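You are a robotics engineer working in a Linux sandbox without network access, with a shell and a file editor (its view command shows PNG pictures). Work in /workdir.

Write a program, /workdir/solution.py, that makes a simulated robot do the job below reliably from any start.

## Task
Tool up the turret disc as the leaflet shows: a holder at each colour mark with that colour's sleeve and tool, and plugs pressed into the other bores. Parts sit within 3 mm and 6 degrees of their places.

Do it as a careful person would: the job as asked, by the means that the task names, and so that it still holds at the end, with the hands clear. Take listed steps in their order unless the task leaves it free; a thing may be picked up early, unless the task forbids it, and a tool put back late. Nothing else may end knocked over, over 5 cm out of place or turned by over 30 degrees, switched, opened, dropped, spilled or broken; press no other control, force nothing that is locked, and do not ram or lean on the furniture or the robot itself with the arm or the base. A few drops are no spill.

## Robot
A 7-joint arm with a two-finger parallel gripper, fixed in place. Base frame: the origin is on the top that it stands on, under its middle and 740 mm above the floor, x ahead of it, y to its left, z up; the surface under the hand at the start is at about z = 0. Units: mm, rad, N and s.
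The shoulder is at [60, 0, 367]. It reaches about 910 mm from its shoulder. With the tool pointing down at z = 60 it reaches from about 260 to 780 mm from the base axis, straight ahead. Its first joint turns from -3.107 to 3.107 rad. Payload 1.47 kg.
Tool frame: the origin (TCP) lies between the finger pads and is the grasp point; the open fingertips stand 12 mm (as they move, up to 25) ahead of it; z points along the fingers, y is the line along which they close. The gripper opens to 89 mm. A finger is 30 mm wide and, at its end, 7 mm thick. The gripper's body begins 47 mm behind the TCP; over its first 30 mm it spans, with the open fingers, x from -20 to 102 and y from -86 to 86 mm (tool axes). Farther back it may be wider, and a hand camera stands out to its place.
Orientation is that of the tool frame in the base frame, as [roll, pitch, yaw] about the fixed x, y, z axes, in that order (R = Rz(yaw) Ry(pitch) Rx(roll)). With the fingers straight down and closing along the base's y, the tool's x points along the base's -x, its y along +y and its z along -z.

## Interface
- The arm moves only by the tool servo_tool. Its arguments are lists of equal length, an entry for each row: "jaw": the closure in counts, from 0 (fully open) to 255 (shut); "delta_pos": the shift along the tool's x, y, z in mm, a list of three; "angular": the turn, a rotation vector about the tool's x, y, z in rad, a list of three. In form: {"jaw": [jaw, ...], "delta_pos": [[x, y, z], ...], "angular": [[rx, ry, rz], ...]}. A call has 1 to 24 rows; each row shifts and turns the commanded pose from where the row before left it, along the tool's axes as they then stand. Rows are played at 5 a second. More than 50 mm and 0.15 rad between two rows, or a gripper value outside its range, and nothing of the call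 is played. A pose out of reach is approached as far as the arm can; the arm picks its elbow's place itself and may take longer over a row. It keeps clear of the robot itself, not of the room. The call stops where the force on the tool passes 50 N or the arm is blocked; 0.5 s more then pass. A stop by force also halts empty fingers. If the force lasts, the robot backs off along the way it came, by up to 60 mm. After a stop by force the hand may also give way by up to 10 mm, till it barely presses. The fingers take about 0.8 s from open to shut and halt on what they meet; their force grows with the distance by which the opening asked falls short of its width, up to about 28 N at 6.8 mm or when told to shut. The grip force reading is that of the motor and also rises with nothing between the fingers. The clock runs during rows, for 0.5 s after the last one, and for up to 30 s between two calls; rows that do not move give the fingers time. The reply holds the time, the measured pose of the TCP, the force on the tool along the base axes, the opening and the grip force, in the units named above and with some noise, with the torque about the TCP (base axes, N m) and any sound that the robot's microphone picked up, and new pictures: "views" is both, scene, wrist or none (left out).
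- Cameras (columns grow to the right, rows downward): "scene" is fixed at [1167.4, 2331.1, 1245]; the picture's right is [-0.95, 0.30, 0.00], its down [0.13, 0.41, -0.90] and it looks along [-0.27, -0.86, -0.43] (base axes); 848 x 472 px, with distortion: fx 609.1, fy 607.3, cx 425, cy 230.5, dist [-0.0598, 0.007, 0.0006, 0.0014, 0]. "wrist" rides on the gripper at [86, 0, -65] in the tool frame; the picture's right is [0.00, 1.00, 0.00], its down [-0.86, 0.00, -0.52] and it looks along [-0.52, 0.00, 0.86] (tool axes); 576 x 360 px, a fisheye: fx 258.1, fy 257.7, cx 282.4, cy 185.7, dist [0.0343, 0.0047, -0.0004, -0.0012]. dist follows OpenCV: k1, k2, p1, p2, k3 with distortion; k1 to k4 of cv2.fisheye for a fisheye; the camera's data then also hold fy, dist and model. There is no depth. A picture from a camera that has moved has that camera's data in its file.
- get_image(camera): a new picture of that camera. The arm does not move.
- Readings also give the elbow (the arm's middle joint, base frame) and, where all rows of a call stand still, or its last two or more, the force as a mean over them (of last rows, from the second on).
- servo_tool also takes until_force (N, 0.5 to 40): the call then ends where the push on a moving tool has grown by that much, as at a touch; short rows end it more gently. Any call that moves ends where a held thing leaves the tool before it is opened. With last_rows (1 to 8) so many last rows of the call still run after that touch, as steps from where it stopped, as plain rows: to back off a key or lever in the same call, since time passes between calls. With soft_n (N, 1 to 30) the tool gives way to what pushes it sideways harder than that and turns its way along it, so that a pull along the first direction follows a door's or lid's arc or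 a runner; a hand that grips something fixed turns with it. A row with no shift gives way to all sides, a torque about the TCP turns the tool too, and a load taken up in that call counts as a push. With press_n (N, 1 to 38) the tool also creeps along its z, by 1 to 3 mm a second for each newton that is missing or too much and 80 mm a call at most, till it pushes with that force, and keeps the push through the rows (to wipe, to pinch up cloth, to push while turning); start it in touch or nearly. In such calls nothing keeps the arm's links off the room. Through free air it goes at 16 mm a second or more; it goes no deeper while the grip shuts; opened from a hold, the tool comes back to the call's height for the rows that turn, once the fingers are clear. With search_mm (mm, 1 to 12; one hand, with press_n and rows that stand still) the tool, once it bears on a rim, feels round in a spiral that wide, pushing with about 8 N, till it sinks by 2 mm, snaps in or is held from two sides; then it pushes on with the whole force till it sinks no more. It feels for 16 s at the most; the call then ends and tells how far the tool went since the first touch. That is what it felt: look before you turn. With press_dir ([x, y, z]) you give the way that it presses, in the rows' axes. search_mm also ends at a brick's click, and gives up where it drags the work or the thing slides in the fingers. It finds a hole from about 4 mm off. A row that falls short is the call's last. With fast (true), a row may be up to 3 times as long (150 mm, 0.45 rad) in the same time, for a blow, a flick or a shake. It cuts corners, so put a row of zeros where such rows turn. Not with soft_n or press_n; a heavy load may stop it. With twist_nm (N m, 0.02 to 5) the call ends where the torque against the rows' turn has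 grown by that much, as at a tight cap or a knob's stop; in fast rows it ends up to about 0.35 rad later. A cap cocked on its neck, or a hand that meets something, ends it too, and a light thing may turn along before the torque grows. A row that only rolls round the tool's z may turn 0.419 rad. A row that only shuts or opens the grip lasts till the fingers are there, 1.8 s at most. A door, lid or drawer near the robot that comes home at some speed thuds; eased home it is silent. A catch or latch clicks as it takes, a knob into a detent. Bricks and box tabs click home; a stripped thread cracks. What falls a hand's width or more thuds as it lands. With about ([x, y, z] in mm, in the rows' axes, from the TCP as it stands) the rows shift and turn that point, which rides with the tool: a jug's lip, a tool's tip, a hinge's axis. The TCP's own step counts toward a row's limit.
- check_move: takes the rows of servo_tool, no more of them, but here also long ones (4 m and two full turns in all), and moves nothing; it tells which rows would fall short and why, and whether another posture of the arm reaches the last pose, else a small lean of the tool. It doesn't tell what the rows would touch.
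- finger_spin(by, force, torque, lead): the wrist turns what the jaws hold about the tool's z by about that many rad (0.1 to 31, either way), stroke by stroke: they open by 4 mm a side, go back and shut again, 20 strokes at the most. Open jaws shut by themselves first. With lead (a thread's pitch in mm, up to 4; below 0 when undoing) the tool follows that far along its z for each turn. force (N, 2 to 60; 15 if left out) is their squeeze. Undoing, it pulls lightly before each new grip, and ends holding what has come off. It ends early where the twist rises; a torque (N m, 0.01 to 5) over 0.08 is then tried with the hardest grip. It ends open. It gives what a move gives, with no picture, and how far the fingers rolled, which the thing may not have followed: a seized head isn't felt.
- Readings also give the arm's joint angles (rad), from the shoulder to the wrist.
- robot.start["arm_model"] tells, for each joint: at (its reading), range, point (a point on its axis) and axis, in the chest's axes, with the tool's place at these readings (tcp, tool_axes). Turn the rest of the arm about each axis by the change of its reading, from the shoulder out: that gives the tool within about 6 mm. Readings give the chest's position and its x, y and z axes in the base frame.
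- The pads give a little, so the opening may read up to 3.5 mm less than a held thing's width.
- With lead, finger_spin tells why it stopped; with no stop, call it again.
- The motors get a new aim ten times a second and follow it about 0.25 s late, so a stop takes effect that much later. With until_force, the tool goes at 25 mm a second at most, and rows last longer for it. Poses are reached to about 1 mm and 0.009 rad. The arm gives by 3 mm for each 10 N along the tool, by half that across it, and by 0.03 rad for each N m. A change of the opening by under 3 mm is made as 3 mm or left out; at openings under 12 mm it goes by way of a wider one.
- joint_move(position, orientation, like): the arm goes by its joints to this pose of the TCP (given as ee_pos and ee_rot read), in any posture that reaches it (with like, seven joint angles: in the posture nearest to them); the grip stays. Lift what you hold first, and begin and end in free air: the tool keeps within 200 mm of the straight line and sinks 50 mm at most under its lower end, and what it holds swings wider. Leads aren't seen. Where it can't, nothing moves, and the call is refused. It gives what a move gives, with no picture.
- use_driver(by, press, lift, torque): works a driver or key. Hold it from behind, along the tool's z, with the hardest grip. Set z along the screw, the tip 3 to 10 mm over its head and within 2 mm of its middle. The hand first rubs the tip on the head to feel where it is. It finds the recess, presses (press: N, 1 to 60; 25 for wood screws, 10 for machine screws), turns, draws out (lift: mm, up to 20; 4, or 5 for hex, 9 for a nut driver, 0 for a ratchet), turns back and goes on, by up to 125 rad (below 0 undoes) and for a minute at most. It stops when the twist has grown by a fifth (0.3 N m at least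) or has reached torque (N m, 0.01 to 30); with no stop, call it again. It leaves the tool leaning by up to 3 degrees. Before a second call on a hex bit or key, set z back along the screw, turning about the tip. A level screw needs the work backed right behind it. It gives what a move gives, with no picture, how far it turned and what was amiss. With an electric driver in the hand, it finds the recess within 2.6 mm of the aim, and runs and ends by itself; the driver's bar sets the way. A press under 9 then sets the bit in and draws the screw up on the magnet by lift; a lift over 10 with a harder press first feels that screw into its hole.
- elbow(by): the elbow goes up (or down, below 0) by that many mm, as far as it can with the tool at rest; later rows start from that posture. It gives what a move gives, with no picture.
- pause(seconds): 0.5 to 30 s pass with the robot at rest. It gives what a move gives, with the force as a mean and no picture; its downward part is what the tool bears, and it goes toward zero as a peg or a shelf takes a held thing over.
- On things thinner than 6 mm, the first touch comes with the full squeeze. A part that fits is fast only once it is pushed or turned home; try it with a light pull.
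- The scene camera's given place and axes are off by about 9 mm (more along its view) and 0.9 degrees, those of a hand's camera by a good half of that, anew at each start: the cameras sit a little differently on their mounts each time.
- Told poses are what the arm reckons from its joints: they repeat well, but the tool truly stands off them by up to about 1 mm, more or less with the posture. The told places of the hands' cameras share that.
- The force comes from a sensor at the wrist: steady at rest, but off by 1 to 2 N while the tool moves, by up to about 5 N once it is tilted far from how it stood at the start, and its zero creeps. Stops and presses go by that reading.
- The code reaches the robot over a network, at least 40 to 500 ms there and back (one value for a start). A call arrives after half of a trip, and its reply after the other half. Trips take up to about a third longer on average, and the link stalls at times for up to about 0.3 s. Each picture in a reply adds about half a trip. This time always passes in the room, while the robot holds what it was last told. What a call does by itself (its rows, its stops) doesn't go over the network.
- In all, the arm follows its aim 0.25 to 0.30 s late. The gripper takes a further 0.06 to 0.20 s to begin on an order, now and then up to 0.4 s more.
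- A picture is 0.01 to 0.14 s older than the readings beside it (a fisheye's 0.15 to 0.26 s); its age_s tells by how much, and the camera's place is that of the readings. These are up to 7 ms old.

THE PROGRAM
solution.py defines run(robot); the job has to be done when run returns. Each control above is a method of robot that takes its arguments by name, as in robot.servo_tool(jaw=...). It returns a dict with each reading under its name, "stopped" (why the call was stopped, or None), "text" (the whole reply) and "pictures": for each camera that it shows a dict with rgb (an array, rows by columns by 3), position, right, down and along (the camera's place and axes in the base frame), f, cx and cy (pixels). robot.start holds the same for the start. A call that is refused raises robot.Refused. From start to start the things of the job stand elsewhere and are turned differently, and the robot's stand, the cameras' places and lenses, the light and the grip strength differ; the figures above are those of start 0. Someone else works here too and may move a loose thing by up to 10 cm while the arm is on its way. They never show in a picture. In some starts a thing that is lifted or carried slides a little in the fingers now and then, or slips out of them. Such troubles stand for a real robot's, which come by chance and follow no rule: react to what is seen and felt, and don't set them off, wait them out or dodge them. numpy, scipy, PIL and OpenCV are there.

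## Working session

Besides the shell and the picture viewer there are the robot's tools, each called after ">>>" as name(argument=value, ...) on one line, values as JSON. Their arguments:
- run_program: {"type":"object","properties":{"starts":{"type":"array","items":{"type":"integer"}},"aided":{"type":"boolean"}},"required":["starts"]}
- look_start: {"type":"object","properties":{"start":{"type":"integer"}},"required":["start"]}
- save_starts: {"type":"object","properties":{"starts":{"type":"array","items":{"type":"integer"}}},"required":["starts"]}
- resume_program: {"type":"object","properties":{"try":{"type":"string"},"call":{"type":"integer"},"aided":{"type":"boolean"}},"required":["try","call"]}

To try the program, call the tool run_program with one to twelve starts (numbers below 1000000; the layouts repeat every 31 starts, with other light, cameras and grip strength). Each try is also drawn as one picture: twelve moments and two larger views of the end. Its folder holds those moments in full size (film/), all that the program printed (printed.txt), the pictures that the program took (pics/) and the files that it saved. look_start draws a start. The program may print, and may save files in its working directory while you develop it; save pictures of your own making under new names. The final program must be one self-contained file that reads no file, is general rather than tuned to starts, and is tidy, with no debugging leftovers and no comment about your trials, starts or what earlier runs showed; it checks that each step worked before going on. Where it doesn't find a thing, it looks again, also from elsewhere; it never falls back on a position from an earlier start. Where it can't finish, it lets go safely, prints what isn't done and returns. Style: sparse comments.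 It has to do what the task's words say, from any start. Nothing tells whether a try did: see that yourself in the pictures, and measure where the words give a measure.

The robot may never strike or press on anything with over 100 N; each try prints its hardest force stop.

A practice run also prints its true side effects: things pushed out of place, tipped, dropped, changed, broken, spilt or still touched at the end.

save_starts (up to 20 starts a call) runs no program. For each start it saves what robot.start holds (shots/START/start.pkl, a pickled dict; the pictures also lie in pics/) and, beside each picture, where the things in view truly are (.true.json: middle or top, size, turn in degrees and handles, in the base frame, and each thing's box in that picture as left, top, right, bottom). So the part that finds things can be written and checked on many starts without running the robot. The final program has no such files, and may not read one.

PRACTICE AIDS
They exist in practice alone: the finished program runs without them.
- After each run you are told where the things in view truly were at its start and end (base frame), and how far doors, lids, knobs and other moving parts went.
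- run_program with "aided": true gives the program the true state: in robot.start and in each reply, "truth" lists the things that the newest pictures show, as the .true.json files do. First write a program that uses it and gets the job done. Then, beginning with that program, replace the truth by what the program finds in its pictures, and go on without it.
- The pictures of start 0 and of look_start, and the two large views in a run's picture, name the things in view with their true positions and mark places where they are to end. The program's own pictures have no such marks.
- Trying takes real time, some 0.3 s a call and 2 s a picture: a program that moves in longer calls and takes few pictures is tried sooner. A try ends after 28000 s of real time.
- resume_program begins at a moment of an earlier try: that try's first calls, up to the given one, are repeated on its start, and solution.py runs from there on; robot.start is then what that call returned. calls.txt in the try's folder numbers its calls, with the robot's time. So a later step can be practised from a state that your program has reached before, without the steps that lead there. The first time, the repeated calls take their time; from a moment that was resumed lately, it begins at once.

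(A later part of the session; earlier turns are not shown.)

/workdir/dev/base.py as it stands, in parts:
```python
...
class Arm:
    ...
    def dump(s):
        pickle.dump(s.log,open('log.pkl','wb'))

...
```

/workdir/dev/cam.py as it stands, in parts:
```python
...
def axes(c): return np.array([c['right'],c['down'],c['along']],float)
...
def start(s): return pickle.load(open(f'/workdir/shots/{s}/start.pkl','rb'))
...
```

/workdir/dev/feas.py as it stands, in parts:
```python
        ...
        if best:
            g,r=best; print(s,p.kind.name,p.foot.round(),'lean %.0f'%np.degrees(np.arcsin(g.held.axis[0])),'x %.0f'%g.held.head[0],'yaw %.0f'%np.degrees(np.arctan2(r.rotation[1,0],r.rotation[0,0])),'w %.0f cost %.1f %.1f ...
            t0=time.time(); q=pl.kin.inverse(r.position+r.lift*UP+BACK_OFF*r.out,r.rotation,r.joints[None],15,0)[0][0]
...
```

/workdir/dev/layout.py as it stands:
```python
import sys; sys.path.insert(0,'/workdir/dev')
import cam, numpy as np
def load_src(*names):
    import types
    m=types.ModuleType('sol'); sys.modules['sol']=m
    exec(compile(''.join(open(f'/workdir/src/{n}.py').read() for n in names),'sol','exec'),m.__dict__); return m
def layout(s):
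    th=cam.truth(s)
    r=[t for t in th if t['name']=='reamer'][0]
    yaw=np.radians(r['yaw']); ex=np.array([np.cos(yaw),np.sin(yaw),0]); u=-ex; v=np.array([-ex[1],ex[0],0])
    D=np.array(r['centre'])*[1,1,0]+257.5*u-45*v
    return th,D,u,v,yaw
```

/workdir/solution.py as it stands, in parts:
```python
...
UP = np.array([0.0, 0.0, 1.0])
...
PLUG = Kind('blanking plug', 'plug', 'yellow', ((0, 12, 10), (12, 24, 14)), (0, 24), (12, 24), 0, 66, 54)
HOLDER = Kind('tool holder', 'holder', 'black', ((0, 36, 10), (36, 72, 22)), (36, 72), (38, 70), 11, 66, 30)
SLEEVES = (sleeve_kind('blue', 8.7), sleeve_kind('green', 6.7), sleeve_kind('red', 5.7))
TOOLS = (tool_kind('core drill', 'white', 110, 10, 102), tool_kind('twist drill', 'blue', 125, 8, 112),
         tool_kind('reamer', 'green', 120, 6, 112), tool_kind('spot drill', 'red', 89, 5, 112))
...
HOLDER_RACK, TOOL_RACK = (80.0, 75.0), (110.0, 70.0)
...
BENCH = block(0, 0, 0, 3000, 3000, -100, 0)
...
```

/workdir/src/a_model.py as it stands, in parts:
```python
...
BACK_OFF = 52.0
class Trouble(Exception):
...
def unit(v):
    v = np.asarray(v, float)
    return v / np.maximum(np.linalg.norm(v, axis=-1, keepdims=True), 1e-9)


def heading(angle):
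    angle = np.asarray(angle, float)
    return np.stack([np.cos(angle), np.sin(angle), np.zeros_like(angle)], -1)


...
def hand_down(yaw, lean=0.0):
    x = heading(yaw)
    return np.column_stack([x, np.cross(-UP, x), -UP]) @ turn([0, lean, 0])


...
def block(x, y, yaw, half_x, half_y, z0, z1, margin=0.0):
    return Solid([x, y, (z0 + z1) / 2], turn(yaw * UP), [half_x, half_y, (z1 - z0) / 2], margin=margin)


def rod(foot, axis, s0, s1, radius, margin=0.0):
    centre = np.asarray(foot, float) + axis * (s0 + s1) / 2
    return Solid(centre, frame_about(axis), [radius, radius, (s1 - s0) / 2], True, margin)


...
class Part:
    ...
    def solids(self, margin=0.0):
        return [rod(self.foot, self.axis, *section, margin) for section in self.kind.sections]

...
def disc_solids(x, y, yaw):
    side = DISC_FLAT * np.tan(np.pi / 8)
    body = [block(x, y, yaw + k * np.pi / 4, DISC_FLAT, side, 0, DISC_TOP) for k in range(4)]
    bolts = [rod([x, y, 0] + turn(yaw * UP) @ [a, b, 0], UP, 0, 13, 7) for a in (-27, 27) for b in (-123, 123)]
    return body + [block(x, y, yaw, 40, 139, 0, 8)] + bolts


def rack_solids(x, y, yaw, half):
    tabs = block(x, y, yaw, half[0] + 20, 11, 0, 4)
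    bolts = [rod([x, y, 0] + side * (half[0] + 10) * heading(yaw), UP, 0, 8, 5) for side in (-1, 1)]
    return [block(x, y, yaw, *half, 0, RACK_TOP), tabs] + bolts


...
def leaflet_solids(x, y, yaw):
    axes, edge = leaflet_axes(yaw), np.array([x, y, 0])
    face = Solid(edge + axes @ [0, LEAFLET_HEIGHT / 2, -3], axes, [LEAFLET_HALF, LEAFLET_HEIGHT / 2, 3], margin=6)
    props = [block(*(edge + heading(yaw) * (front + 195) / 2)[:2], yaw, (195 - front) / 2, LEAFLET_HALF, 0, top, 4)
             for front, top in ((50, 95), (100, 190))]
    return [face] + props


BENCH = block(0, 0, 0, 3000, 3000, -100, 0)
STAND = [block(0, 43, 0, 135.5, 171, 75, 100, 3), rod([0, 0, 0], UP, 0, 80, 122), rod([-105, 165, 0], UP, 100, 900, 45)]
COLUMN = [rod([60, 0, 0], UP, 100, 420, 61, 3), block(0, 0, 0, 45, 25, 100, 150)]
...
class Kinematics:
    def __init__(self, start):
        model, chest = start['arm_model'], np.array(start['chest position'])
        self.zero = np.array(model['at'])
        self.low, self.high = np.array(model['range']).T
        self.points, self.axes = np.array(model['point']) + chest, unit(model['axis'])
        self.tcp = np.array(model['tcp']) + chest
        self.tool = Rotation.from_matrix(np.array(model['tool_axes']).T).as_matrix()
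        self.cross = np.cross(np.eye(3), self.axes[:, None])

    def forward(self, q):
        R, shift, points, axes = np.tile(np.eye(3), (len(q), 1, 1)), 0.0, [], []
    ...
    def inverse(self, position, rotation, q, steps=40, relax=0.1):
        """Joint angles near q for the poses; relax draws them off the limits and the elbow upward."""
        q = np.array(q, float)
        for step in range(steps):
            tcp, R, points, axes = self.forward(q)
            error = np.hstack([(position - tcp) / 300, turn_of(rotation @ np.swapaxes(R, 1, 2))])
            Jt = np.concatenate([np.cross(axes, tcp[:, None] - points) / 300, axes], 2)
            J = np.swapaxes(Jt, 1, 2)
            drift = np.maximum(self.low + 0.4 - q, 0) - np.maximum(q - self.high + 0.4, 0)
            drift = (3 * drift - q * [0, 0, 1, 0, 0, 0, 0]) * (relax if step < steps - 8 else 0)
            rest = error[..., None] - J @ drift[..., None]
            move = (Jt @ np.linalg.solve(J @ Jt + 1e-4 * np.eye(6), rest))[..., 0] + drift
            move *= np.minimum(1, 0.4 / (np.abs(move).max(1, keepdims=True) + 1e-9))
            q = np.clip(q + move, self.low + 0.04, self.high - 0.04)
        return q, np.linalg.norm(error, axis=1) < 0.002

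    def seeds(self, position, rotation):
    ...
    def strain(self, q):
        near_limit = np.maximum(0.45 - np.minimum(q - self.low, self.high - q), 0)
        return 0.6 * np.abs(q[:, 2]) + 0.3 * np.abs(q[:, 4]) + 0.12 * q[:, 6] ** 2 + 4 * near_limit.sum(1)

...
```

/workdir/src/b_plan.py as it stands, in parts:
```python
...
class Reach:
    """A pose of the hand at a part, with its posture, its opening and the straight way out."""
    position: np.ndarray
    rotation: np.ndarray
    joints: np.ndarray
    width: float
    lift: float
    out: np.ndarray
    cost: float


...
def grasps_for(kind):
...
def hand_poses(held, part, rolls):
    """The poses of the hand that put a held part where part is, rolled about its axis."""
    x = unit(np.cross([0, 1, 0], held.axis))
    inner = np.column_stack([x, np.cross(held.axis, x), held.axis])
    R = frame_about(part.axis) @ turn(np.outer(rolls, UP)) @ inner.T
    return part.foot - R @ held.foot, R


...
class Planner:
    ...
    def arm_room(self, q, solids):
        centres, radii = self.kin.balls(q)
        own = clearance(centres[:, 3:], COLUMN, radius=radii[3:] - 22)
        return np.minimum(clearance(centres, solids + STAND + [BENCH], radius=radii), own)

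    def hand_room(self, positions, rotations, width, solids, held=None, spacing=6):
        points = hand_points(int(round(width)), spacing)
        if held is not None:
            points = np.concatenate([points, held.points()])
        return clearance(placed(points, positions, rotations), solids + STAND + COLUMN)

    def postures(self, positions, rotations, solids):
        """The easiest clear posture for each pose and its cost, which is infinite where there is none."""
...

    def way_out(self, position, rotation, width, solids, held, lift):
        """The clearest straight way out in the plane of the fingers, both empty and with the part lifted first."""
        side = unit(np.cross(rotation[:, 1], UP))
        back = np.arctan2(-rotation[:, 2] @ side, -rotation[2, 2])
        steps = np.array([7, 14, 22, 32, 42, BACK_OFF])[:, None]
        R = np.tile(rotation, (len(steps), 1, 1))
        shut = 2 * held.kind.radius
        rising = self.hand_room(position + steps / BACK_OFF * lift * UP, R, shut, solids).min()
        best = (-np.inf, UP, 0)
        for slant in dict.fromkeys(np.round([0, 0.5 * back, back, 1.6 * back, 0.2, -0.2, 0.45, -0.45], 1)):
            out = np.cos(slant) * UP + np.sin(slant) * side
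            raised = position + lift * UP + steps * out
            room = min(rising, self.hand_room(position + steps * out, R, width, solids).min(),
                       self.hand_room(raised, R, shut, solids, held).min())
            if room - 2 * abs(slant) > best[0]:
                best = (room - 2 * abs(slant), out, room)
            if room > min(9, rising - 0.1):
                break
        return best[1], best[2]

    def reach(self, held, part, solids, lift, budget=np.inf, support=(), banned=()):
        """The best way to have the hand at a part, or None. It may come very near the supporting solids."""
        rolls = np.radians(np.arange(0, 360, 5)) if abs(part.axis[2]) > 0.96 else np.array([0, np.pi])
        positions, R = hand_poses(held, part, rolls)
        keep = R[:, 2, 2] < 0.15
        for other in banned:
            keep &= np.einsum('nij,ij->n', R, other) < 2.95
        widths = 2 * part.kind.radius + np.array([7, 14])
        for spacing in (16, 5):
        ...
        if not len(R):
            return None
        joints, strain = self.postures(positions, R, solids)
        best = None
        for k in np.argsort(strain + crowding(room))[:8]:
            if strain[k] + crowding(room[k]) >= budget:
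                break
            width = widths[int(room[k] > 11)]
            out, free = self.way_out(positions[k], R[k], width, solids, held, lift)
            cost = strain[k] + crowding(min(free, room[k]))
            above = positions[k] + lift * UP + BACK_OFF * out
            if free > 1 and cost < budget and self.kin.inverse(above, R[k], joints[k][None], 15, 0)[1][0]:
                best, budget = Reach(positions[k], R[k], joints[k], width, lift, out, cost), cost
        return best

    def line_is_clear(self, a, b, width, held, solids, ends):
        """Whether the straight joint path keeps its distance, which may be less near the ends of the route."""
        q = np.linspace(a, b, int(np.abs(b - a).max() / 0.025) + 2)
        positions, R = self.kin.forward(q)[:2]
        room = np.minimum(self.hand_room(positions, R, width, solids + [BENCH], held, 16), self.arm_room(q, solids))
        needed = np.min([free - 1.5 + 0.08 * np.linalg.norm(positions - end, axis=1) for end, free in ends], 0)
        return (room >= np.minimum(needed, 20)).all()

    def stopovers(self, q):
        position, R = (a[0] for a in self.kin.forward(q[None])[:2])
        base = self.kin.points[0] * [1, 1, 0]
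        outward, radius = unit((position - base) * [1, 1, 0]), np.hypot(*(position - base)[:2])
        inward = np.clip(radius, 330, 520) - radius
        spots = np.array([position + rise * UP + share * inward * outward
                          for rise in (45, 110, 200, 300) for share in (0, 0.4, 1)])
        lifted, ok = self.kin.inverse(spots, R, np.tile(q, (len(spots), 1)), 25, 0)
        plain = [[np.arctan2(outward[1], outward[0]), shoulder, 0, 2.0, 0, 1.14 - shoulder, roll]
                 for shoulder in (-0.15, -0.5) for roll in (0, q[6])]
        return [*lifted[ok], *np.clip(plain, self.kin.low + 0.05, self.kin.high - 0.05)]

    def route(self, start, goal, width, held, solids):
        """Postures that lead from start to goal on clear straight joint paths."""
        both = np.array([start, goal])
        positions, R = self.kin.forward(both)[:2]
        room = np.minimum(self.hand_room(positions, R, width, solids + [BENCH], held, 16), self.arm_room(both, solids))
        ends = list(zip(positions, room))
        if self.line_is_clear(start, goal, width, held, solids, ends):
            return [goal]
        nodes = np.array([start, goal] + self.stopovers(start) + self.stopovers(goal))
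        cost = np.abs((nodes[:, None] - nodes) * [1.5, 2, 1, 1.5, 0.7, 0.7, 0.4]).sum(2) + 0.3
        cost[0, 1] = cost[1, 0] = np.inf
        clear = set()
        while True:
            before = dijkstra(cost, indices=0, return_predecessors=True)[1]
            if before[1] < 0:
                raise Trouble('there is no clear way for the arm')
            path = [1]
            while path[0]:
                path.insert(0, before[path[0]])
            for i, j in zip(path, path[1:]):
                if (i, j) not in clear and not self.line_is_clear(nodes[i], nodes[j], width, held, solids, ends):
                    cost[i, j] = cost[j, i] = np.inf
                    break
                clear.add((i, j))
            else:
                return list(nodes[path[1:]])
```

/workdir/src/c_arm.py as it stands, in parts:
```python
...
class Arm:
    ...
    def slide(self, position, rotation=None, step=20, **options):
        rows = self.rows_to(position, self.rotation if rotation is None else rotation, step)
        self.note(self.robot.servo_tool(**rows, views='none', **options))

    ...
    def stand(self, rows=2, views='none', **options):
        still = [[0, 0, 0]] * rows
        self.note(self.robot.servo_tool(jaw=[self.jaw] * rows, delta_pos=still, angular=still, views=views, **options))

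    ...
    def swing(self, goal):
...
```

```bash
cd /workdir && python3 - <<'E'
p='src/a_model.py'; s=open(p).read()
old=s[s.index("            Jt = np.concatenate([np.cross(axes"):s.index("        return q, np.linalg.norm(error, axis=1) < 0.002")]
new='''            Jt = np.concatenate([np.cross(axes, tcp[:, None] - points) / 300, axes], 2)
            J = np.swapaxes(Jt, 1, 2)
            Jt = Jt * np.clip(np.minimum(q - self.low, self.high - q) / 0.3 - 0.13, 0.003, 1)[..., None]
            drift = np.maximum(self.low + self.slack - q, 0) - np.maximum(q - self.high + self.slack, 0)
            drift = (3 * drift - q * [0, 0, 1, 0, 0, 0, 0]) * (relax if step < steps - 8 else 0)
            rest = error[..., None] - J @ drift[..., None]
            move = (Jt @ np.linalg.solve(J @ Jt + 2e-5 * np.eye(6), rest))[..., 0] + drift
            move *= np.minimum(1, 0.4 / (np.abs(move).max(1, keepdims=True) + 1e-9))
            q = np.clip(q + move, self.low + 0.04, self.high - 0.04)
'''
s=s.replace(old,new)
s=s.replace("""        self.cross = np.cross(np.eye(3), self.axes[:, None])
""","""        self.cross = np.cross(np.eye(3), self.axes[:, None])
        self.slack = np.array([0.3, 0.3, 0.4, 0.2, 0.4, 0.4, 0.6])
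""")
s=s.replace("""        near_limit = np.maximum(0.45 - np.minimum(q - self.low, self.high - q), 0)
        return 0.6 * np.abs(q[:, 2]) + 0.3 * np.abs(q[:, 4]) + 0.12 * q[:, 6] ** 2 + 4 * near_limit.sum(1)""",
"""        near_limit = np.maximum(1 - np.minimum(q - self.low, self.high - q) / self.slack, 0)
        return 0.6 * np.abs(q[:, 2]) + 0.7 * np.abs(q[:, 4]) + 0.1 * q[:, 6] ** 2 + 2 * near_limit.sum(1)""")
open(p,'w').write(s)
E
cd dev; export OMP_NUM_THREADS=1; (timeout 500 python3 feas.py 25 2 4 7 > f1.txt 2>&1 &) ; timeout 500 python3 feas.py 23 17 5 0 > f2.txt 2>&1; sleep 15; cat f1.txt f2.txt
```

```text
25 red sleeve [190.  92.   0.] lean 0 x 0 yaw 175 w 42 cost 2.2 2.2 [ 0.54  0.25 -0.13  2.82 -2.67 -0.07  0.03] [0. 0. 1.] 0s 1 0.0s
25 spot drill [ 255. -117.    6.] lean 0 x 0 yaw 15 w 24 cost 1.9 1.9 [-0.54 -0.09 -0.    3.09  0.    0.14 -0.8 ] [0. 0. 1.] 0s 1 0.0s
25 green sleeve [ 147. -126.    6.] NONE 10s
25 reamer [ 216. -156.    6.] lean 0 x 0 yaw -115 w 26 cost 2.2 2.2 [-0.79 -0.15  0.    3.11  0.    0.17  1.22] [0. 0. 1.] 1s 1 0.0s
25 blue sleeve [ 108. -165.    6.] lean 0 x 0 yaw -95 w 35 cost 3.1 3.1 [-1.22  0.23 -0.35  2.84 -2.39 -0.12  2.49] [0. 0. 1.] 0s 2 0.5s
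25 twist drill [ 177. -195.    6.] lean 0 x 0 yaw -95 w 30 cost 1.9 1.9 [-1.03 -0.34 -0.    3.1   0.    0.38  0.63] [0. 0. 1.] 0s 2 0.0s
2 tool holder [ 800. -181.    6.] lean 12 x 0 yaw -15 w 58 cost 0.5 1.2 [-0.24  1.28 -0.    0.8  -0.01  0.85  0.03] [0. 0. 1.] 1s 1 0.0s
2 green sleeve [ 215. -143.    6.] lean 0 x 0 yaw -40 w 35 cost 2.1 2.1 [-0.73  0.09 -0.03  3.11 -0.05 -0.06 -0.02] [0. 0. 1.] 0s there is no clear way for the arm
2 tool holder [ 775. -396.    0.] lean 30 x 0 yaw -30 w 58 cost 0.0 1.8 [-0.5   1.34 -0.    0.86 -0.02  0.42  0.03] [0. 0. 1.] 4s 1 0.0s
2 blue sleeve [ 160. -143.    6.] lean 4 x 0 yaw 120 w 35 cost 3.3 3.6 [-0.81  0.32 -0.3   2.7  -2.73 -0.22 -0.46] [ 0.05 -0.09  1.  ] 0s 3 0.2s
2 core drill [ 132. -213.    6.] lean 0 x 0 yaw -35 w 34 cost 2.0 2.0 [-1.24 -0.25 -0.    3.11 -0.    0.28 -0.63] [0. 0. 1.] 0s 1 0.0s
2 blanking plug [858. -89.   0.] lean 23 x -2 yaw -25 w 42 cost 0.4 2.5 [-0.07  1.51 -0.03  0.56 -0.18  0.71  0.48] [0. 0. 1.] 3s 1 0.0s
4 green sleeve [218. -55.   6.] lean 4 x 0 yaw -100 w 35 cost 2.4 2.8 [ 0.07  0.25 -0.07  2.82  2.63 -0.11 -0.88] [0. 0. 1.] 0s 2 0.0s
4 blue sleeve [179. -94.   6.] lean 0 x 0 yaw 180 w 35 cost 3.0 3.0 [-0.64  0.21  0.18  2.85  2.68 -0.09 -0.01] [0. 0. 1.] 0s 2 0.1s
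4 twist drill [ 248. -124.    6.] lean 0 x 0 yaw 5 w 30 cost 2.0 2.0 [-0.58 -0.35 -0.    3.11 -0.    0.39 -0.67] [0. 0. 1.] 0s 1 0.0s
4 core drill [ 209. -163.    6.] lean 0 x 0 yaw -115 w 34 cost 2.1 2.1 [-0.83 -0.1  -0.01  3.11 -0.01  0.14  1.18] [0. 0. 1.] 0s 1 0.0s
7 red sleeve [265. 129.   8.] lean 0 x 6 yaw 85 w 35 cost 2.1 2.8 [ 0.54  0.12  0.    3.03  0.   -0.   -0.94] [-0.03 -0.39  0.92] 0s 2 0.0s
7 green sleeve [243. -35.   6.] lean 4 x 0 yaw -95 w 35 cost 2.5 2.8 [ 0.1   0.28  0.    2.74  2.66 -0.15 -0.91] [0. 0. 1.] 1s 2 0.1s
7 blue sleeve [243. -90.   6.] lean 0 x 0 yaw -50 w 35 cost 2.2 2.2 [-0.41  0.13  0.29  3.03  1.14 -0.04 -0.39] [0. 0. 1.] 0s 2 0.1s
23 green sleeve [ -90. -182.    6.] lean 0 x 0 yaw -100 w 35 cost 1.3 1.3 [-2.26  0.13  0.    3.03  0.   -0.02 -0.52] [0. 0. 1.] 0s 1 0.0s
23 blue sleeve [-129. -144.    6.] lean 0 x -6 yaw -105 w 35 cost 7.1 7.8 [-2.48  0.14  0.    3.01  0.   -0.01 -0.64] [-0.1  -0.38  0.92] 2s 2 0.0s
17 red sleeve [232. -35.   0.] lean -17 x 0 yaw 45 w 35 cost 1.7 3.2 [-0.19  0.12  0.03  2.99 -0.88  0.32 -0.07] [0.34 0.34 0.88] 1s 2 0.0s
17 spot drill [ 255. -117.    6.] lean 0 x 0 yaw 15 w 24 cost 1.8 1.8 [-0.54 -0.09 -0.    3.09 -0.    0.14 -0.8 ] [0. 0. 1.] 0s 1 0.0s
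17 green sleeve [ 147. -126.    6.] NONE 10s
17 reamer [ 216. -156.    6.] lean 0 x 0 yaw 25 w 26 cost 2.2 2.2 [-0.77 -0.14 -0.02  3.11 -0.01  0.17 -1.21] [0. 0. 1.] 0s 1 0.0s
17 twist drill [ 177. -195.    6.] lean 0 x 0 yaw -95 w 30 cost 1.9 1.9 [-1.03 -0.34 -0.    3.1  -0.    0.38  0.63] [0. 0. 1.] 0s 2 0.0s
17 blue sleeve [ 108. -165.    6.] lean 0 x 0 yaw -95 w 35 cost 3.1 3.1 [-1.23  0.23 -0.35  2.84 -2.39 -0.11  2.49] [0. 0. 1.] 0s 2 0.2s
5 green sleeve [ 115. -193.    6.] lean 0 x 0 yaw -135 w 35 cost 2.2 2.2 [-1.23  0.14  0.3   3.02  1.24 -0.04  0.18] [0. 0. 1.] 0s 1 0.0s
5 tool holder [ 744. -404.    0.] lean 37 x 0 yaw -80 w 51 cost 1.1 3.4 [-0.3   1.42 -0.31  0.7  -0.39  0.75  1.35] [0. 0. 1.] 3s 3 0.1s
5 blue sleeve [  60. -193.    6.] lean 0 x 0 yaw -135 w 35 cost 2.2 2.2 [-1.5   0.14  0.32  3.01  1.42 -0.05 -0.25] [0. 0. 1.] 0s 2 0.0s
5 blanking plug [ 816. -100.    0.] lean 12 x -1 yaw -10 w 42 cost 0.0 1.1 [-0.13  1.38 -0.    0.72 -0.01  0.83  0.05] [0. 0. 1.] 1s 1 0.0s
0 green sleeve [ 218. -126.    6.] lean 0 x 0 yaw -85 w 35 cost 2.2 2.2 [-0.62  0.13  0.29  3.03  1.19 -0.04 -0.04] [0. 0. 1.] 0s there is no clear way for the arm
0 blue sleeve [ 179. -165.    6.] lean 0 x 0 yaw -95 w 35 cost 2.2 2.2 [-0.89  0.13  0.29  3.03  1.16 -0.04 -0.11] [0. 0. 1.] 0s 3 0.1s
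```

```bash
cd /workdir/dev && cat > m6.py <<'E'
from layout import *
S=load_src('a_model','b_plan'); globals().update({k:v for k,v in vars(S).items() if not k.startswith('__')})
K={k.name:k for k in (PLUG,HOLDER)+SLEEVES+TOOLS}
np.set_printoptions(suppress=True,linewidth=200)
def scene(s,nm):
    th,D,u,v,yaw=layout(s); st=cam.start(s); pl=Planner(Kinematics(st))
    parts=[Part(K[t['name']],np.array([*t['centre'][:2],t['foot_top_z'][0]])) for t in th if t['name'] in K and not t['tilt']]
    fix=disc_solids(*D[:2],yaw+np.pi/2)+rack_solids(*(D-285*u+10*v)[:2],yaw,TOOL_RACK)+rack_solids(*(D+260*u+50*v)[:2],yaw,HOLDER_RACK)
    p=[q for q in parts if q.kind.name==nm][0]
    return st,pl,p,fix+[x for q in parts if q is not p for x in q.solids(0.5)]
st,pl,p,sol=scene(0,'green sleeve')
g=grasps_for(p.kind)[0]; r=pl.reach(g.held,p,sol,22)
q=pl.kin.inverse(r.position+r.lift*UP+BACK_OFF*r.out,r.rotation,r.joints[None],15,0)[0][0]; print(q)
for x in [q]+pl.stopovers(q):
    Q=np.linspace(q,x,8); P,R=pl.kin.forward(Q)[:2]
    print(x.round(2),P[-1].round(),pl.arm_room(Q,sol).round(),pl.hand_room(P,R,28,sol+[BENCH],g.held,16).round())
st,pl,p,sol=scene(25,'green sleeve')
for lean,x in ((8,6),(8,10),(-8,-6),(4,6),(4,10),(-12,0)):
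    lean=np.radians(lean); axis=np.array([np.sin(lean),0,-np.cos(lean)])
    held=Part(p.kind,np.array([x,0,24.9-3.5])-33*axis,axis)
    P,R=hand_poses(held,p,np.radians(np.arange(0,360,5))); room=pl.hand_room(P,R,35,sol,spacing=5); k=np.argsort(-room)[:3]
    q,c=pl.postures(P[k],R[k],sol)
    for i,qq,cc in zip(k,q,c):
        print(np.degrees(lean).round(),x,room[i].round(1),qq.round(2),cc.round(1),pl.way_out(P[i],R[i],35,sol,held,22), pl.hand_room(P[i]+np.arange(0,90,10)[:,None]*UP,np.tile(R[i],(9,1,1)),35,sol).round())
E
python3 m6.py | tail -50
```

```text
[-1.28693427 -0.71299895  0.97917659  3.11905     0.95799378  0.72598027  0.22480495]
[-1.29 -0.71  0.98  3.12  0.96  0.73  0.22] [ 218. -126.  134.] [25. 25. 25. 25. 25. 25. 25. 25.] [30. 30. 30. 30. 30. 30. 30. 30.]
[-1.15 -0.92  0.69  3.1   0.68  0.95  0.36] [ 218. -126.  179.] [ 25.  24.  18.  12.   6.  -0.  -6. -12.] [30. 30. 30. 30. 30. 30. 30. 30.]
[-1.15 -0.56  0.59  2.96  0.47  0.72  0.48] [ 258. -158.  179.] [25. 26. 24. 22. 20. 19. 19. 19.] [30. 30. 24. 20. 16. 17. 17. 13.]
[-1.32 -0.24  0.68  2.72  0.26  0.62  0.62] [ 318. -206.  179.] [25. 30. 30. 30. 30. 30. 30. 30.] [30. 23. 10.  4. -3. -3. 19. 30.]
[-1.   -1.03  0.36  3.    0.33  1.16  0.53] [ 218. -126.  244.] [ 25.  18.   6.  -7. -20. -34. -47. -61.] [30. 30. 30. 30. 30. 30. 30. 30.]
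[-1.15 -0.77  0.5   2.87  0.4   1.02  0.48] [ 258. -158.  244.] [ 25.  24.  19.  13.   7.   1.  -5. -12.] [30. 28. 23. 28. 24. 30. 30. 30.]
[-1.25 -0.42  0.58  2.65  0.3   0.88  0.58] [ 318. -206.  244.] [25. 30. 30. 30. 30. 30. 30. 30.] [30. 22. 14.  6. 12. 30. 30. 30.]
[-1.04 -1.07  0.26  2.76  0.23  1.44  0.54] [ 218. -126.  334.] [ 25.  18.   6.  -6. -19. -31. -44. -57.] [30. 28. 30. 30. 30. 30. 30. 30.]
[-1.16 -0.87  0.39  2.66  0.3   1.32  0.5 ] [ 258. -158.  334.] [ 25.  23.  17.  10.   2.  -5. -13. -21.] [30. 24. 26. 30. 30. 30. 30. 30.]
[-1.26 -0.56  0.51  2.47  0.28  1.19  0.55] [ 318. -206.  334.] [25. 29. 28. 28. 28. 29. 29. 30.] [30. 18. 18. 30. 30. 30. 30. 30.]
[-1.08 -0.99  0.21  2.45  0.18  1.67  0.54] [ 218. -126.  434.] [ 25.  20.   9.  -2. -14. -26. -38. -51.] [30. 25. 30. 30. 30. 30. 30. 30.]
[-1.17 -0.83  0.31  2.36  0.22  1.58  0.53] [ 258. -158.  434.] [ 25.  24.  17.  10.   3.  -5. -13. -21.] [30. 23. 30. 30. 30. 30. 30. 30.]
[-1.28 -0.58  0.45  2.2   0.24  1.48  0.56] [ 318. -206.  434.] [25. 29. 29. 28. 28. 28. 28. 29.] [30. 23. 30. 30. 30. 30. 30. 30.]
[-0.67 -0.15  0.    2.    0.    1.29  0.  ] [ 400. -271.  398.] [25. 20. 19. 27. 30. 30. 30. 30.] [30. 30. 30. 30. 30. 30. 30. 30.]
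[-0.67 -0.15  0.    2.    0.    1.29  0.22] [ 400. -271.  398.] [25. 20. 19. 27. 30. 30. 30. 30.] [30. 30. 30. 30. 30. 30. 30. 30.]
[-0.67 -0.5   0.    2.    0.    1.64  0.  ] [ 309. -198.  504.] [25. 14.  2. -6. -9. -7. -0. 10.] [30. 30. 30. 30. 30. 30. 30. 30.]
[-0.67 -0.5   0.    2.    0.    1.64  0.22] [ 309. -198.  504.] [25. 14.  2. -6. -9. -7. -0. 10.] [30. 30. 30. 30. 30. 30. 30. 30.]
8.0 6 6.3 [-0.91  0.34  0.2   2.7   2.72 -0.26  0.14] 2.3 (array([ 0.35293288, -0.1645753 ,  0.92106099]), np.float64(-0.4203228459234083)) [ 6.  9.  8.  8.  7.  7.  7.  9. 15.]
8.0 6 6.3 [-0.95  0.35  0.23  2.7   2.72 -0.26  0.2 ] 2.4 (array([ 0.33724618, -0.19470917,  0.92106099]), np.float64(-0.66295132707695)) [ 6.  7.  7.  6.  5.  5.  5.  8. 10.]
8.0 6 5.9 [-1.    0.35  0.25  2.69  2.73 -0.27  0.26] 2.4 (array([ 0.31899283, -0.22336119,  0.92106099]), np.float64(-0.9808261366837883)) [6. 6. 6. 5. 4. 4. 4. 6. 6.]
8.0 10 6.4 [-1.05  0.36  0.28  2.67  2.73 -0.28  0.32] 2.5 (array([ 0.29831176, -0.25031329,  0.92106099]), np.float64(-1.1109439417328986)) [7. 7. 7. 6. 5. 5. 5. 7. 7.]
8.0 10 5.3 [-1.    0.36  0.25  2.68  2.73 -0.27  0.26] 2.4 (array([ 0.31899283, -0.22336119,  0.92106099]), np.float64(-0.9808261366837883)) [5. 7. 8. 7. 6. 6. 6. 8. 9.]
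8.0 10 5.2 [-1.09  0.37  0.3   2.67  2.74 -0.28  0.37] 2.5 (array([ 0.27536035, -0.27536035,  0.92106099]), np.float64(-1.1679166601387578)) [5. 5. 5. 5. 4. 4. 4. 5. 5.]
-8.0 -6 6.3 [-1.87  0.05  0.68  3.11 -0.97  0.16  0.21] 2.7 (array([ 0.35293288, -0.1645753 ,  0.92106099]), np.float64(-0.4203228459234043)) [ 6.  9.  8.  8.  7.  7.  7.  9. 17.]
-8.0 -6 6.3 [-2.02  0.06  0.81  3.11 -0.95  0.17  0.27] 2.7 (array([ 0.33724618, -0.19470917,  0.92106099]), np.float64(-0.6629513270769141)) [ 6.  7.  7.  6.  5.  5.  5.  8. 16.]
-8.0 -6 6.3 [-2.14  0.08  0.91  3.11 -0.95  0.17  0.34] 2.7 (array([ 0.31899283, -0.22336119,  0.92106099]), np.float64(-0.9808261366837883)) [ 6.  6.  6.  5.  4.  4.  4.  7. 16.]
4.0 6 5.3 [-0.86  0.28  0.16  2.77  2.7  -0.17  0.  ] 2.2 (array([ 0.37614923, -0.10078888,  0.92106099]), np.float64(-0.37553234208264996)) [ 5.  6.  6.  5.  4.  4.  4.  7. 15.]
4.0 6 5.3 [-0.89  0.28  0.18  2.77  2.7  -0.18  0.07] 2.2 (array([ 0.36593354, -0.13318892,  0.92106099]), np.float64(-0.2914631603148936)) [ 5.  8.  7.  7.  6.  6.  6.  8. 16.]
4.0 6 5.2 [-0.92  0.28  0.2   2.77  2.71 -0.18  0.13] 2.3 (array([ 0.35293288, -0.1645753 ,  0.92106099]), np.float64(-0.4203228459234083)) [ 5.  8.  8.  7.  7.  7.  7.  9. 11.]
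4.0 10 5.4 [-0.89  0.29  0.18  2.76  2.7  -0.18  0.07] 2.2 (array([ 0.36593354, -0.13318892,  0.92106099]), np.float64(-0.29146316031490693)) [ 5.  6.  8.  9. 10. 10. 10. 11. 18.]
4.0 10 5.2 [-0.92  0.29  0.2   2.75  2.71 -0.19  0.14] 2.3 (array([ 0.35293288, -0.1645753 ,  0.92106099]), np.float64(-0.4203228459233941)) [ 5. 10.  9.  9.  9.  9.  9. 10. 13.]
4.0 10 5.2 [-0.96  0.29  0.22  2.75  2.71 -0.19  0.2 ] 2.3 (array([ 0.33724618, -0.19470917,  0.92106099]), np.float64(-0.6629513270769318)) [5. 7. 7. 7. 7. 7. 7. 7. 7.]
-12.0 0 6.4 [-1.47  0.02  0.43  3.12 -0.53  0.22  0.01] 2.2 (array([ 0.33724618, -0.19470917,  0.92106099]), np.float64(-0.66295132707695)) [ 6.  5.  4.  3.  3.  3.  3.  8. 17.]
-12.0 0 5.8 [-1.34  0.02  0.3   3.12 -0.6   0.22 -0.  ] 2.2 (array([ 0.35293288, -0.1645753 ,  0.92106099]), np.float64(-0.4203228459234083)) [ 6.  7.  5.  3.  2.  2.  2.  7. 17.]
-12.0 0 5.0 [-1.76  0.02  0.72  3.12 -0.48  0.22  0.05] 2.4 (array([ 0.31899283, -0.22336119,  0.92106099]), np.float64(-0.9808261366837883)) [ 5.  4.  2.  1.  1.  1.  1.  7. 16.]
```

```bash
cd /workdir && python3 - <<'E'
p='src/b_plan.py'; s=open(p).read()
old=s[s.index("    def way_out("):s.index("    def reach(")]
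new='''    def clearest(self, position, rotation, ways, width, solids, held=None):
        """The clearest of some straight ways, which are in order of preference, and the room along it."""
        steps = np.array([5, 11, 20, 30, 41, BACK_OFF])[:, None]
        R = np.tile(rotation, (len(steps), 1, 1))
        best = (-np.inf, UP, 0)
        for way in ways:
            room = self.hand_room(position + steps * way, R, width, solids, held).min()
            if room - 2 * (1 - way[2]) > best[0]:
                best = (room - 2 * (1 - way[2]), way, room)
            if room > 9:
                break
        return best[1:]

    def ways_out(self, position, rotation, width, solids, held, lift):
        """The way of the empty hand, the way on with the lifted part, and the least room."""
        side, shut = unit(np.cross(rotation[:, 1], UP)), 2 * held.kind.radius
        back = np.arctan2(-rotation[:, 2] @ side, -rotation[2, 2])
        slants = dict.fromkeys(np.round([0, 0.5 * back, back, 1.6 * back, 0.2, -0.2, 0.45, -0.45], 1))
        out, empty = self.clearest(position, rotation, [np.cos(a) * UP + np.sin(a) * side for a in slants], width, solids)
        rise = np.linspace(0, lift, 5)[:, None] * UP
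        rising = self.hand_room(position + rise, np.tile(rotation, (5, 1, 1)), shut, solids).min()
        if min(empty, rising) <= 1:
            return out, UP, 0
        ways = [UP] + [np.cos(a) * UP + np.sin(a) * heading(k * np.pi / 6) for a in (0.4, 1.0) for k in range(12)]
        away, loaded = self.clearest(position + lift * UP, rotation, ways, shut, solids, held)
        return out, away, min(empty, rising, loaded + 2)

'''
s=s.replace(old,new)
s=s.replace("""            out, free = self.way_out(positions[k], R[k], width, solids, held, lift)
""","""            out, away, free = self.ways_out(positions[k], R[k], width, solids, held, lift)
""")
s=s.replace("BACK_OFF * out\n","BACK_OFF * away\n").replace("width, lift, out, cost), cost","width, lift, out, away, cost), cost")
s=s.replace("    out: np.ndarray\n","    out: np.ndarray\n    away: np.ndarray\n")
s=s.replace("its opening and the straight way out.","its opening and its straight ways out.")
s=s.replace("""        room = np.minimum(self.hand_room(positions, R, width, solids + [BENCH], held, 16), self.arm_room(q, solids))
        needed""","""        room = self.room_at(q, width, held, solids)
        needed""")
s=s.replace("""        positions, R = self.kin.forward(q)[:2]
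        room = self.room_at""","""        positions = self.kin.forward(q)[0]
        room = self.room_at""")
s=s.replace("""        positions, R = self.kin.forward(both)[:2]
        room = np.minimum(self.hand_room(positions, R, width, solids + [BENCH], held, 16), self.arm_room(both, solids))
        ends = list(zip(positions, room))
""","""        ends = list(zip(self.kin.forward(both)[0], self.room_at(both, width, held, solids)))
""")
s=s.replace("    def line_is_clear(","""    def room_at(self, q, width, held, solids):
        positions, R = self.kin.forward(q)[:2]
        return np.minimum(self.hand_room(positions, R, width, solids + [BENCH], held, 16), self.arm_room(q, solids) + 12)

    def line_is_clear(""")
s=s.replace("""        nodes = np.array([start, goal] + self.stopovers(start) + self.stopovers(goal))
""","""        nodes = np.array([start, goal] + self.stopovers(start) + self.stopovers(goal))
""")
open(p,'w').write(s)
p='src/a_model.py'; s=open(p).read()
s=s.replace("rod([-105, 165, 0], UP, 100, 900, 45)","rod([-105, 165, 0], UP, 100, 900, 35)")
open(p,'w').write(s)
E
sed -i 's/BACK_OFF\*r.out/BACK_OFF*r.away/; s/r.out.round(2),/r.out.round(2),r.away.round(2),/' dev/feas.py
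cd dev; export OMP_NUM_THREADS=1; (timeout 500 python3 feas.py 25 2 4 7 > f1.txt 2>&1 &) ; timeout 500 python3 feas.py 23 20 5 0 > f2.txt 2>&1; sleep 15; cat f1.txt f2.txt
```

```text
25 red sleeve [190.  92.   0.] lean 0 x 0 yaw 175 w 42 cost 2.2 2.2 [ 0.54  0.25 -0.13  2.82 -2.67 -0.07  0.03] [0. 0. 1.] [0. 0. 1.] 0s 1 0.0s
25 spot drill [ 255. -117.    6.] lean 0 x 0 yaw 15 w 24 cost 1.9 1.9 [-0.54 -0.09 -0.    3.09  0.    0.14 -0.8 ] [0. 0. 1.] [0. 0. 1.] 1s 1 0.0s
25 green sleeve [ 147. -126.    6.] lean 4 x 6 yaw 160 w 35 cost 4.9 6.0 [-0.89  0.28  0.18  2.77  2.7  -0.18  0.07] [ 0.09 -0.03  1.  ] [0.84 0.   0.54] 3s 2 0.1s
25 reamer [ 216. -156.    6.] lean 0 x 0 yaw -115 w 26 cost 2.2 2.2 [-0.79 -0.15  0.    3.11  0.    0.17  1.22] [0. 0. 1.] [0. 0. 1.] 1s 1 0.0s
25 blue sleeve [ 108. -165.    6.] lean 0 x 0 yaw -95 w 35 cost 3.1 3.1 [-1.22  0.23 -0.35  2.84 -2.39 -0.12  2.49] [0. 0. 1.] [0. 0. 1.] 0s 2 0.5s
25 twist drill [ 177. -195.    6.] lean 0 x 0 yaw -95 w 30 cost 1.9 1.9 [-1.03 -0.34 -0.    3.1   0.    0.38  0.63] [0. 0. 1.] [0. 0. 1.] 0s 2 0.0s
2 tool holder [ 800. -181.    6.] lean 12 x 0 yaw -15 w 58 cost 0.5 1.2 [-0.24  1.28 -0.    0.8  -0.01  0.85  0.03] [0. 0. 1.] [0. 0. 1.] 1s 1 0.0s
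2 green sleeve [ 215. -143.    6.] lean 0 x 0 yaw -40 w 35 cost 2.1 2.1 [-0.73  0.09 -0.03  3.11 -0.05 -0.06 -0.02] [0. 0. 1.] [0. 0. 1.] 0s 4 0.3s
2 tool holder [ 775. -396.    0.] lean 30 x 0 yaw -30 w 58 cost 0.0 1.8 [-0.5   1.34 -0.    0.86 -0.02  0.42  0.03] [0. 0. 1.] [0. 0. 1.] 4s 1 0.0s
2 blue sleeve [ 160. -143.    6.] lean 4 x 0 yaw 120 w 35 cost 3.3 3.6 [-0.81  0.32 -0.3   2.7  -2.73 -0.22 -0.46] [ 0.05 -0.09  1.  ] [0. 0. 1.] 0s 3 0.2s
2 core drill [ 132. -213.    6.] lean 0 x 0 yaw -35 w 34 cost 2.0 2.0 [-1.24 -0.25 -0.    3.11 -0.    0.28 -0.63] [0. 0. 1.] [0. 0. 1.] 1s 1 0.0s
2 blanking plug [858. -89.   0.] lean 23 x -2 yaw -25 w 42 cost 0.4 2.5 [-0.07  1.51 -0.03  0.56 -0.18  0.71  0.48] [0. 0. 1.] [0. 0. 1.] 3s 1 0.0s
4 green sleeve [218. -55.   6.] lean 4 x 0 yaw -100 w 35 cost 2.5 2.8 [ 0.07  0.25 -0.07  2.82  2.63 -0.11 -0.88] [0. 0. 1.] [0. 0. 1.] 1s 2 0.0s
4 blue sleeve [179. -94.   6.] lean 0 x 0 yaw 180 w 35 cost 3.0 3.0 [-0.64  0.21  0.18  2.85  2.68 -0.09 -0.01] [-0.2   0.    0.98] [0. 0. 1.] 0s 2 0.1s
4 twist drill [ 248. -124.    6.] lean 0 x 0 yaw 5 w 30 cost 2.0 2.0 [-0.58 -0.35 -0.    3.11 -0.    0.39 -0.67] [0. 0. 1.] [0. 0. 1.] 0s 1 0.0s
4 core drill [ 209. -163.    6.] lean 0 x 0 yaw -115 w 34 cost 2.1 2.1 [-0.83 -0.1  -0.01  3.11 -0.01  0.14  1.18] [0. 0. 1.] [0. 0. 1.] 1s 2 0.0s
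7 red sleeve [265. 129.   8.] lean 0 x 6 yaw 90 w 35 cost 1.3 2.0 [ 0.54  0.12  0.    3.03  0.   -0.   -1.03] [-0.   -0.2   0.98] [-0.   -0.84  0.54] 0s 1 0.0s
7 green sleeve [243. -35.   6.] lean 4 x 0 yaw -95 w 35 cost 2.5 2.8 [ 0.1   0.28  0.    2.74  2.66 -0.15 -0.91] [0. 0. 1.] [0. 0. 1.] 1s 2 0.1s
7 blue sleeve [243. -90.   6.] lean 0 x 0 yaw -50 w 35 cost 2.2 2.2 [-0.41  0.13  0.29  3.03  1.14 -0.04 -0.39] [0. 0. 1.] [0. 0. 1.] 0s there is no clear way for the arm
23 green sleeve [ -90. -182.    6.] lean 0 x 0 yaw -100 w 35 cost 1.3 1.3 [-2.26  0.13  0.    3.03  0.   -0.02 -0.52] [0. 0. 1.] [0. 0. 1.] 0s 1 0.0s
23 blue sleeve [-129. -144.    6.] lean 0 x -6 yaw -100 w 35 cost 4.4 5.1 [-2.47  0.13  0.    3.01  0.   -0.01 -0.73] [0. 0. 1.] [-0.42 -0.73  0.54] 1s there is no clear way for the arm
20 red sleeve [186. -87.   6.] lean 0 x 0 yaw -175 w 35 cost 2.6 2.6 [-0.58  0.22  0.18  2.85  2.68 -0.09 -0.03] [0. 0. 1.] [0. 0. 1.] 0s 2 0.1s
20 spot drill [ 255. -117.    6.] lean 0 x 0 yaw 15 w 24 cost 1.8 1.8 [-0.54 -0.09  0.    3.09 -0.    0.14 -0.8 ] [0. 0. 1.] [0. 0. 1.] 1s 1 0.0s
20 green sleeve [ 147. -126.    6.] lean 4 x 6 yaw 155 w 35 cost 6.1 7.2 [-0.92  0.28  0.2   2.77  2.71 -0.18  0.14] [ 0.09 -0.04  1.  ] [0.84 0.   0.54] 4s 3 0.2s
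20 reamer [ 216. -156.    6.] lean 0 x 0 yaw -115 w 26 cost 2.2 2.2 [-0.78 -0.14 -0.    3.11 -0.    0.17  1.22] [0. 0. 1.] [0. 0. 1.] 1s 1 0.0s
20 twist drill [ 177. -195.    6.] lean 0 x 0 yaw -95 w 30 cost 1.9 1.9 [-1.03 -0.34 -0.    3.1  -0.    0.38  0.63] [0. 0. 1.] [0. 0. 1.] 0s 1 0.0s
5 green sleeve [ 115. -193.    6.] lean 0 x 0 yaw -135 w 35 cost 2.2 2.2 [-1.23  0.14  0.3   3.02  1.24 -0.04  0.18] [0. 0. 1.] [0. 0. 1.] 0s 1 0.0s
5 tool holder [ 744. -404.    0.] lean 37 x 0 yaw -80 w 51 cost 1.1 3.4 [-0.3   1.42 -0.31  0.7  -0.39  0.75  1.35] [0. 0. 1.] [0. 0. 1.] 3s 3 0.1s
5 blue sleeve [  60. -193.    6.] lean 0 x 0 yaw -135 w 35 cost 2.2 2.2 [-1.5   0.14  0.32  3.01  1.42 -0.05 -0.25] [0. 0. 1.] [0. 0. 1.] 0s 2 0.0s
5 blanking plug [ 816. -100.    0.] lean 12 x -1 yaw -10 w 42 cost 0.0 1.1 [-0.13  1.38 -0.    0.72 -0.01  0.83  0.05] [0. 0. 1.] [0. 0. 1.] 1s 1 0.0s
0 green sleeve [ 218. -126.    6.] lean 0 x 0 yaw -85 w 35 cost 2.2 2.2 [-0.62  0.13  0.29  3.03  1.19 -0.04 -0.04] [0. 0. 1.] [0. 0. 1.] 0s 2 0.0s
0 blue sleeve [ 179. -165.    6.] lean 0 x 0 yaw -95 w 35 cost 2.2 2.2 [-0.89  0.13  0.29  3.03  1.16 -0.04 -0.11] [0. 0. 1.] [0. 0. 1.] 0s 3 0.1s
```

```bash
cd /workdir && python3 - <<'E'
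p='src/b_plan.py'; s=open(p).read()
old=s[s.index("    def line_is_clear("):s.index("    def stopovers(")]
s=s.replace(old,'')
old=s[s.index("    def route("):]
new='''    def route(self, start, goal, width, held, solids):
        """Postures that lead from start to goal on straight joint paths. Near its ends a route may have less room."""
        def is_clear(a, b):
            q = np.linspace(a, b, int(np.abs(b - a).max() / 0.025) + 2)
            gaps = np.linalg.norm(self.kin.forward(q)[0][:, None] - end_places, axis=2)
            needed = np.minimum((end_room - 1.5 + 0.08 * gaps).min(1), margin)
            return (self.room_at(q, width, held, solids) >= needed).all()

        nodes = np.array([start, goal])
        end_places, end_room = self.kin.forward(nodes)[0], self.room_at(nodes, width, held, solids)
        scatter = np.random.default_rng(0).normal(0, 0.3, (3, 60, 7))
        for attempt, margin in enumerate((20, 20, 12, 8, 5)):
            if attempt == 1:
                nodes = np.array([start, goal] + self.stopovers(start) + self.stopovers(goal))
            elif attempt:
                more = np.clip(np.resize(nodes, (60, 7)) + scatter[attempt - 2], self.kin.low + 0.05, self.kin.high - 0.05)
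                nodes = np.concatenate([nodes, more[self.room_at(more, width, held, solids) > margin]])
            path = shortest_path(nodes, is_clear)
            if path:
                return nodes[path[1:]]
        raise Trouble('there is no clear way for the arm')


def shortest_path(nodes, is_clear):
    """From the first posture to the second, testing only the links that would be used."""
    cost = np.abs((nodes[:, None] - nodes) * [1.5, 2, 1, 1.5, 0.7, 0.7, 0.4]).sum(2) + 0.3
    passed = set()
    for _ in range(600):
        before = dijkstra(cost, indices=0, return_predecessors=True)[1]
        if before[1] < 0:
            break
        path = [1]
        while path[0]:
            path.insert(0, before[path[0]])
        for i, j in zip(path, path[1:]):
            if (i, j) not in passed and not is_clear(nodes[i], nodes[j]):
                cost[i, j] = cost[j, i] = np.inf
                break
            passed.add((i, j))
        else:
            return path
    return None
'''
s=s.replace(old,new)
open(p,'w').write(s)
E
cd dev; export OMP_NUM_THREADS=1; (timeout 500 python3 feas.py 7 21 28 14 19 > f1.txt 2>&1 &) ; timeout 500 python3 feas.py 23 22 3 9 > f2.txt 2>&1; sleep 5; cut -c1-260 f1.txt f2.txt | sed 's/\[0\. 0\. 1\.\]/U/g'
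```

```text
7 red sleeve [265. 129.   8.] lean 0 x 6 yaw 90 w 35 cost 1.3 2.0 [ 0.54  0.12  0.    3.03  0.   -0.   -1.03] [-0.   -0.2   0.98] [-0.   -0.84  0.54] 0s 1 0.0s
7 green sleeve [243. -35.   6.] lean 4 x 0 yaw -95 w 35 cost 2.5 2.8 [ 0.1   0.28  0.    2.74  2.66 -0.15 -0.91] U U 1s 2 0.1s
7 blue sleeve [243. -90.   6.] lean 0 x 0 yaw -50 w 35 cost 2.2 2.2 [-0.41  0.13  0.29  3.03  1.14 -0.04 -0.39] U U 0s 3 0.4s
21 green sleeve [243. -35.   6.] lean 4 x 0 yaw -95 w 35 cost 2.5 2.8 [ 0.1   0.28  0.    2.74  2.66 -0.15 -0.91] U U 1s 3 0.1s
21 blue sleeve [243. -90.   6.] lean 0 x 0 yaw -50 w 35 cost 2.2 2.2 [-0.4   0.13  0.28  3.03  1.14 -0.04 -0.39] U U 0s 2 0.3s
28 green sleeve [243. -35.   6.] lean 4 x 0 yaw -95 w 35 cost 2.5 2.8 [ 0.1   0.28  0.    2.74  2.66 -0.15 -0.9 ] U U 1s 2 0.1s
28 blue sleeve [243. -90.   6.] lean 0 x 0 yaw -50 w 35 cost 2.2 2.2 [-0.41  0.13  0.29  3.03  1.14 -0.04 -0.39] U U 0s 3 0.4s
14 red sleeve [ 148. -181.    0.] lean 0 x 0 yaw 135 w 42 cost 2.3 2.3 [-0.89  0.23 -0.58  2.97 -1.43 -0.13 -2.38] U U 0s 1 0.2s
19 red sleeve [  20. -243.    6.] lean 0 x 0 yaw -55 w 35 cost 1.0 1.0 [-1.73  0.14  0.    3.    0.   -0.   -0.77] U U 0s 1 0.0s
23 green sleeve [ -90. -182.    6.] lean 0 x 0 yaw -100 w 35 cost 1.3 1.3 [-2.26  0.13  0.    3.03  0.   -0.02 -0.52] U U 0s 1 0.0s
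23 blue sleeve [-129. -144.    6.] lean 0 x -6 yaw -100 w 35 cost 4.4 5.1 [-2.47  0.13  0.    3.01  0.   -0.01 -0.73] U [-0.42 -0.73  0.54] 1s 3 1.0s
22 red sleeve [257. -16.   6.] lean 0 x 0 yaw 50 w 35 cost 2.1 2.1 [-0.2   0.14 -0.25  3.02 -1.32 -0.04 -0.  ] U U 0s 2 0.1s
22 green sleeve [218. -55.   6.] lean 0 x 0 yaw 100 w 35 cost 2.7 2.7 [-0.3   0.24 -0.21  2.8  -2.69 -0.12  0.44] U U 0s 2 0.1s
22 twist drill [ 248. -124.    6.] lean 0 x 0 yaw 5 w 30 cost 2.0 2.0 [-0.58 -0.35  0.    3.11  0.    0.39 -0.67] U U 1s 1 0.0s
22 core drill [ 209. -163.    6.] lean 0 x 0 yaw -115 w 34 cost 2.1 2.1 [-0.83 -0.1   0.    3.11  0.    0.14  1.18] U U 1s 2 0.0s
3 tool holder [ 791. -237.    0.] lean 12 x 0 yaw -20 w 58 cost 0.0 0.7 [-0.31  1.37 -0.    0.66 -0.01  0.91  0.04] U U 1s 1 0.0s
3 green sleeve [  65. -193.    6.] lean 0 x 0 yaw -45 w 35 cost 2.2 2.2 [-1.63  0.14 -0.3   3.01 -1.41 -0.04  0.26] U U 0s 1 0.0s
3 blue sleeve [  10. -193.    6.] lean 0 x 0 yaw -135 w 35 cost 2.1 2.1 [-1.7   0.14  0.24  3.02  1.28 -0.03 -0.39] U U 0s 4 0.4s
9 red sleeve [ 235. -165.    0.] lean -12 x 0 yaw 15 w 35 cost 2.0 3.1 [-0.77  0.19  0.01  2.86 -0.75  0.27 -0.29] U [0.73 0.42 0.54] 2s 2 0.0s
9 green sleeve [ 115. -193.    6.] lean 0 x 0 yaw -135 w 35 cost 2.2 2.2 [-1.24  0.14  0.3   3.02  1.24 -0.04  0.18] U U 0s 2 0.0s
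9 blue sleeve [  60. -193.    6.] lean 0 x 0 yaw -135 w 35 cost 2.2 2.2 [-1.5   0.14  0.32  3.01  1.42 -0.05 -0.25] U U 0s 2 0.1s
```

```bash
cd /workdir && cat > dev/collect.py <<'E'


import pickle
def run(robot):
    arm = Arm(robot); pl = Planner(arm.kin); log = []; things = {}
    def keep(tag):
        o = arm.reply
        for t in o.get('truth', []): things[(t['name'], tuple(t['centre']))] = t
        log.append(dict(tag=tag, **{k: o[k] for k in ('ee_pos', 'ee_rot', 'width', 'joint angles', 'pictures')}))
    keep('start')
    r = [t for t in things.values() if t['name'] == 'reamer'][0]
    yaw = np.radians(r['yaw']); u = -heading(yaw); v = heading(yaw + np.pi / 2)
    D = np.array(r['centre']) * [1, 1, 0] + 257.5 * u - 45 * v
    b0 = np.arctan2(D[1], D[0] - 60)
    solids = [block(0, 0, 0, 2000, 2000, 0, 270)]
    def visit(p, R, tag, solids):
        q, c = pl.postures(p[None], R[None], solids)
        if not np.isfinite(c[0]) or pl.hand_room(p[None], R[None], 89, solids)[0] < 20:
            print('skip', tag); return
        for w in pl.route(arm.joints, q[0], 89, None, solids): arm.swing(w)
        if arm.stopped: print(arm.stopped)
        arm.stand(2, 'wrist'); keep(tag)
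    arm.slide(np.array([*arm.position[:2], 400]), step=40)
    for b in np.radians([-90, -45, 0, 45, 90]):
        visit(np.array([60, 0, 420]) + 330 * heading(b0 + b), hand_down(b0 + b, np.radians(15)), 'inner', solids)
    for b in np.radians([70, 42, 14, -14, -42, -70]):
        visit(np.array([60, 0, 390]) + 480 * heading(b0 + b), hand_down(b0 + b, np.radians(35)), 'outer', solids)
    solids = [block(0, 0, 0, 2000, 2000, 0, 135)]
    for t in things.values():
        if t['name'] == 'leaflet':
            ly = np.radians(t['yaw']) + np.pi / 2; solids += leaflet_solids(*(np.array(t['centre']) - 96 * heading(ly))[:2], ly)
    for a in np.radians([-135, -45, 45, 135]):
        for z in (190, 220, 250, 290):
            p, R = D + z * UP - 15 * heading(b0 + a), hand_down(b0 + a)
            if pl.hand_room(p[None], R[None], 89, solids)[0] > 22:
                visit(p, R, 'close', solids); break
    pickle.dump(dict(log=log, things=list(things.values()), start={k: v for k, v in robot.start.items() if k != 'pictures'}), open('survey.pkl', 'wb'))
    print(len(log), arm.reply['time'])
E
cat src/a_model.py src/b_plan.py src/c_arm.py dev/collect.py > solution.py
```

```text
(no output)
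```

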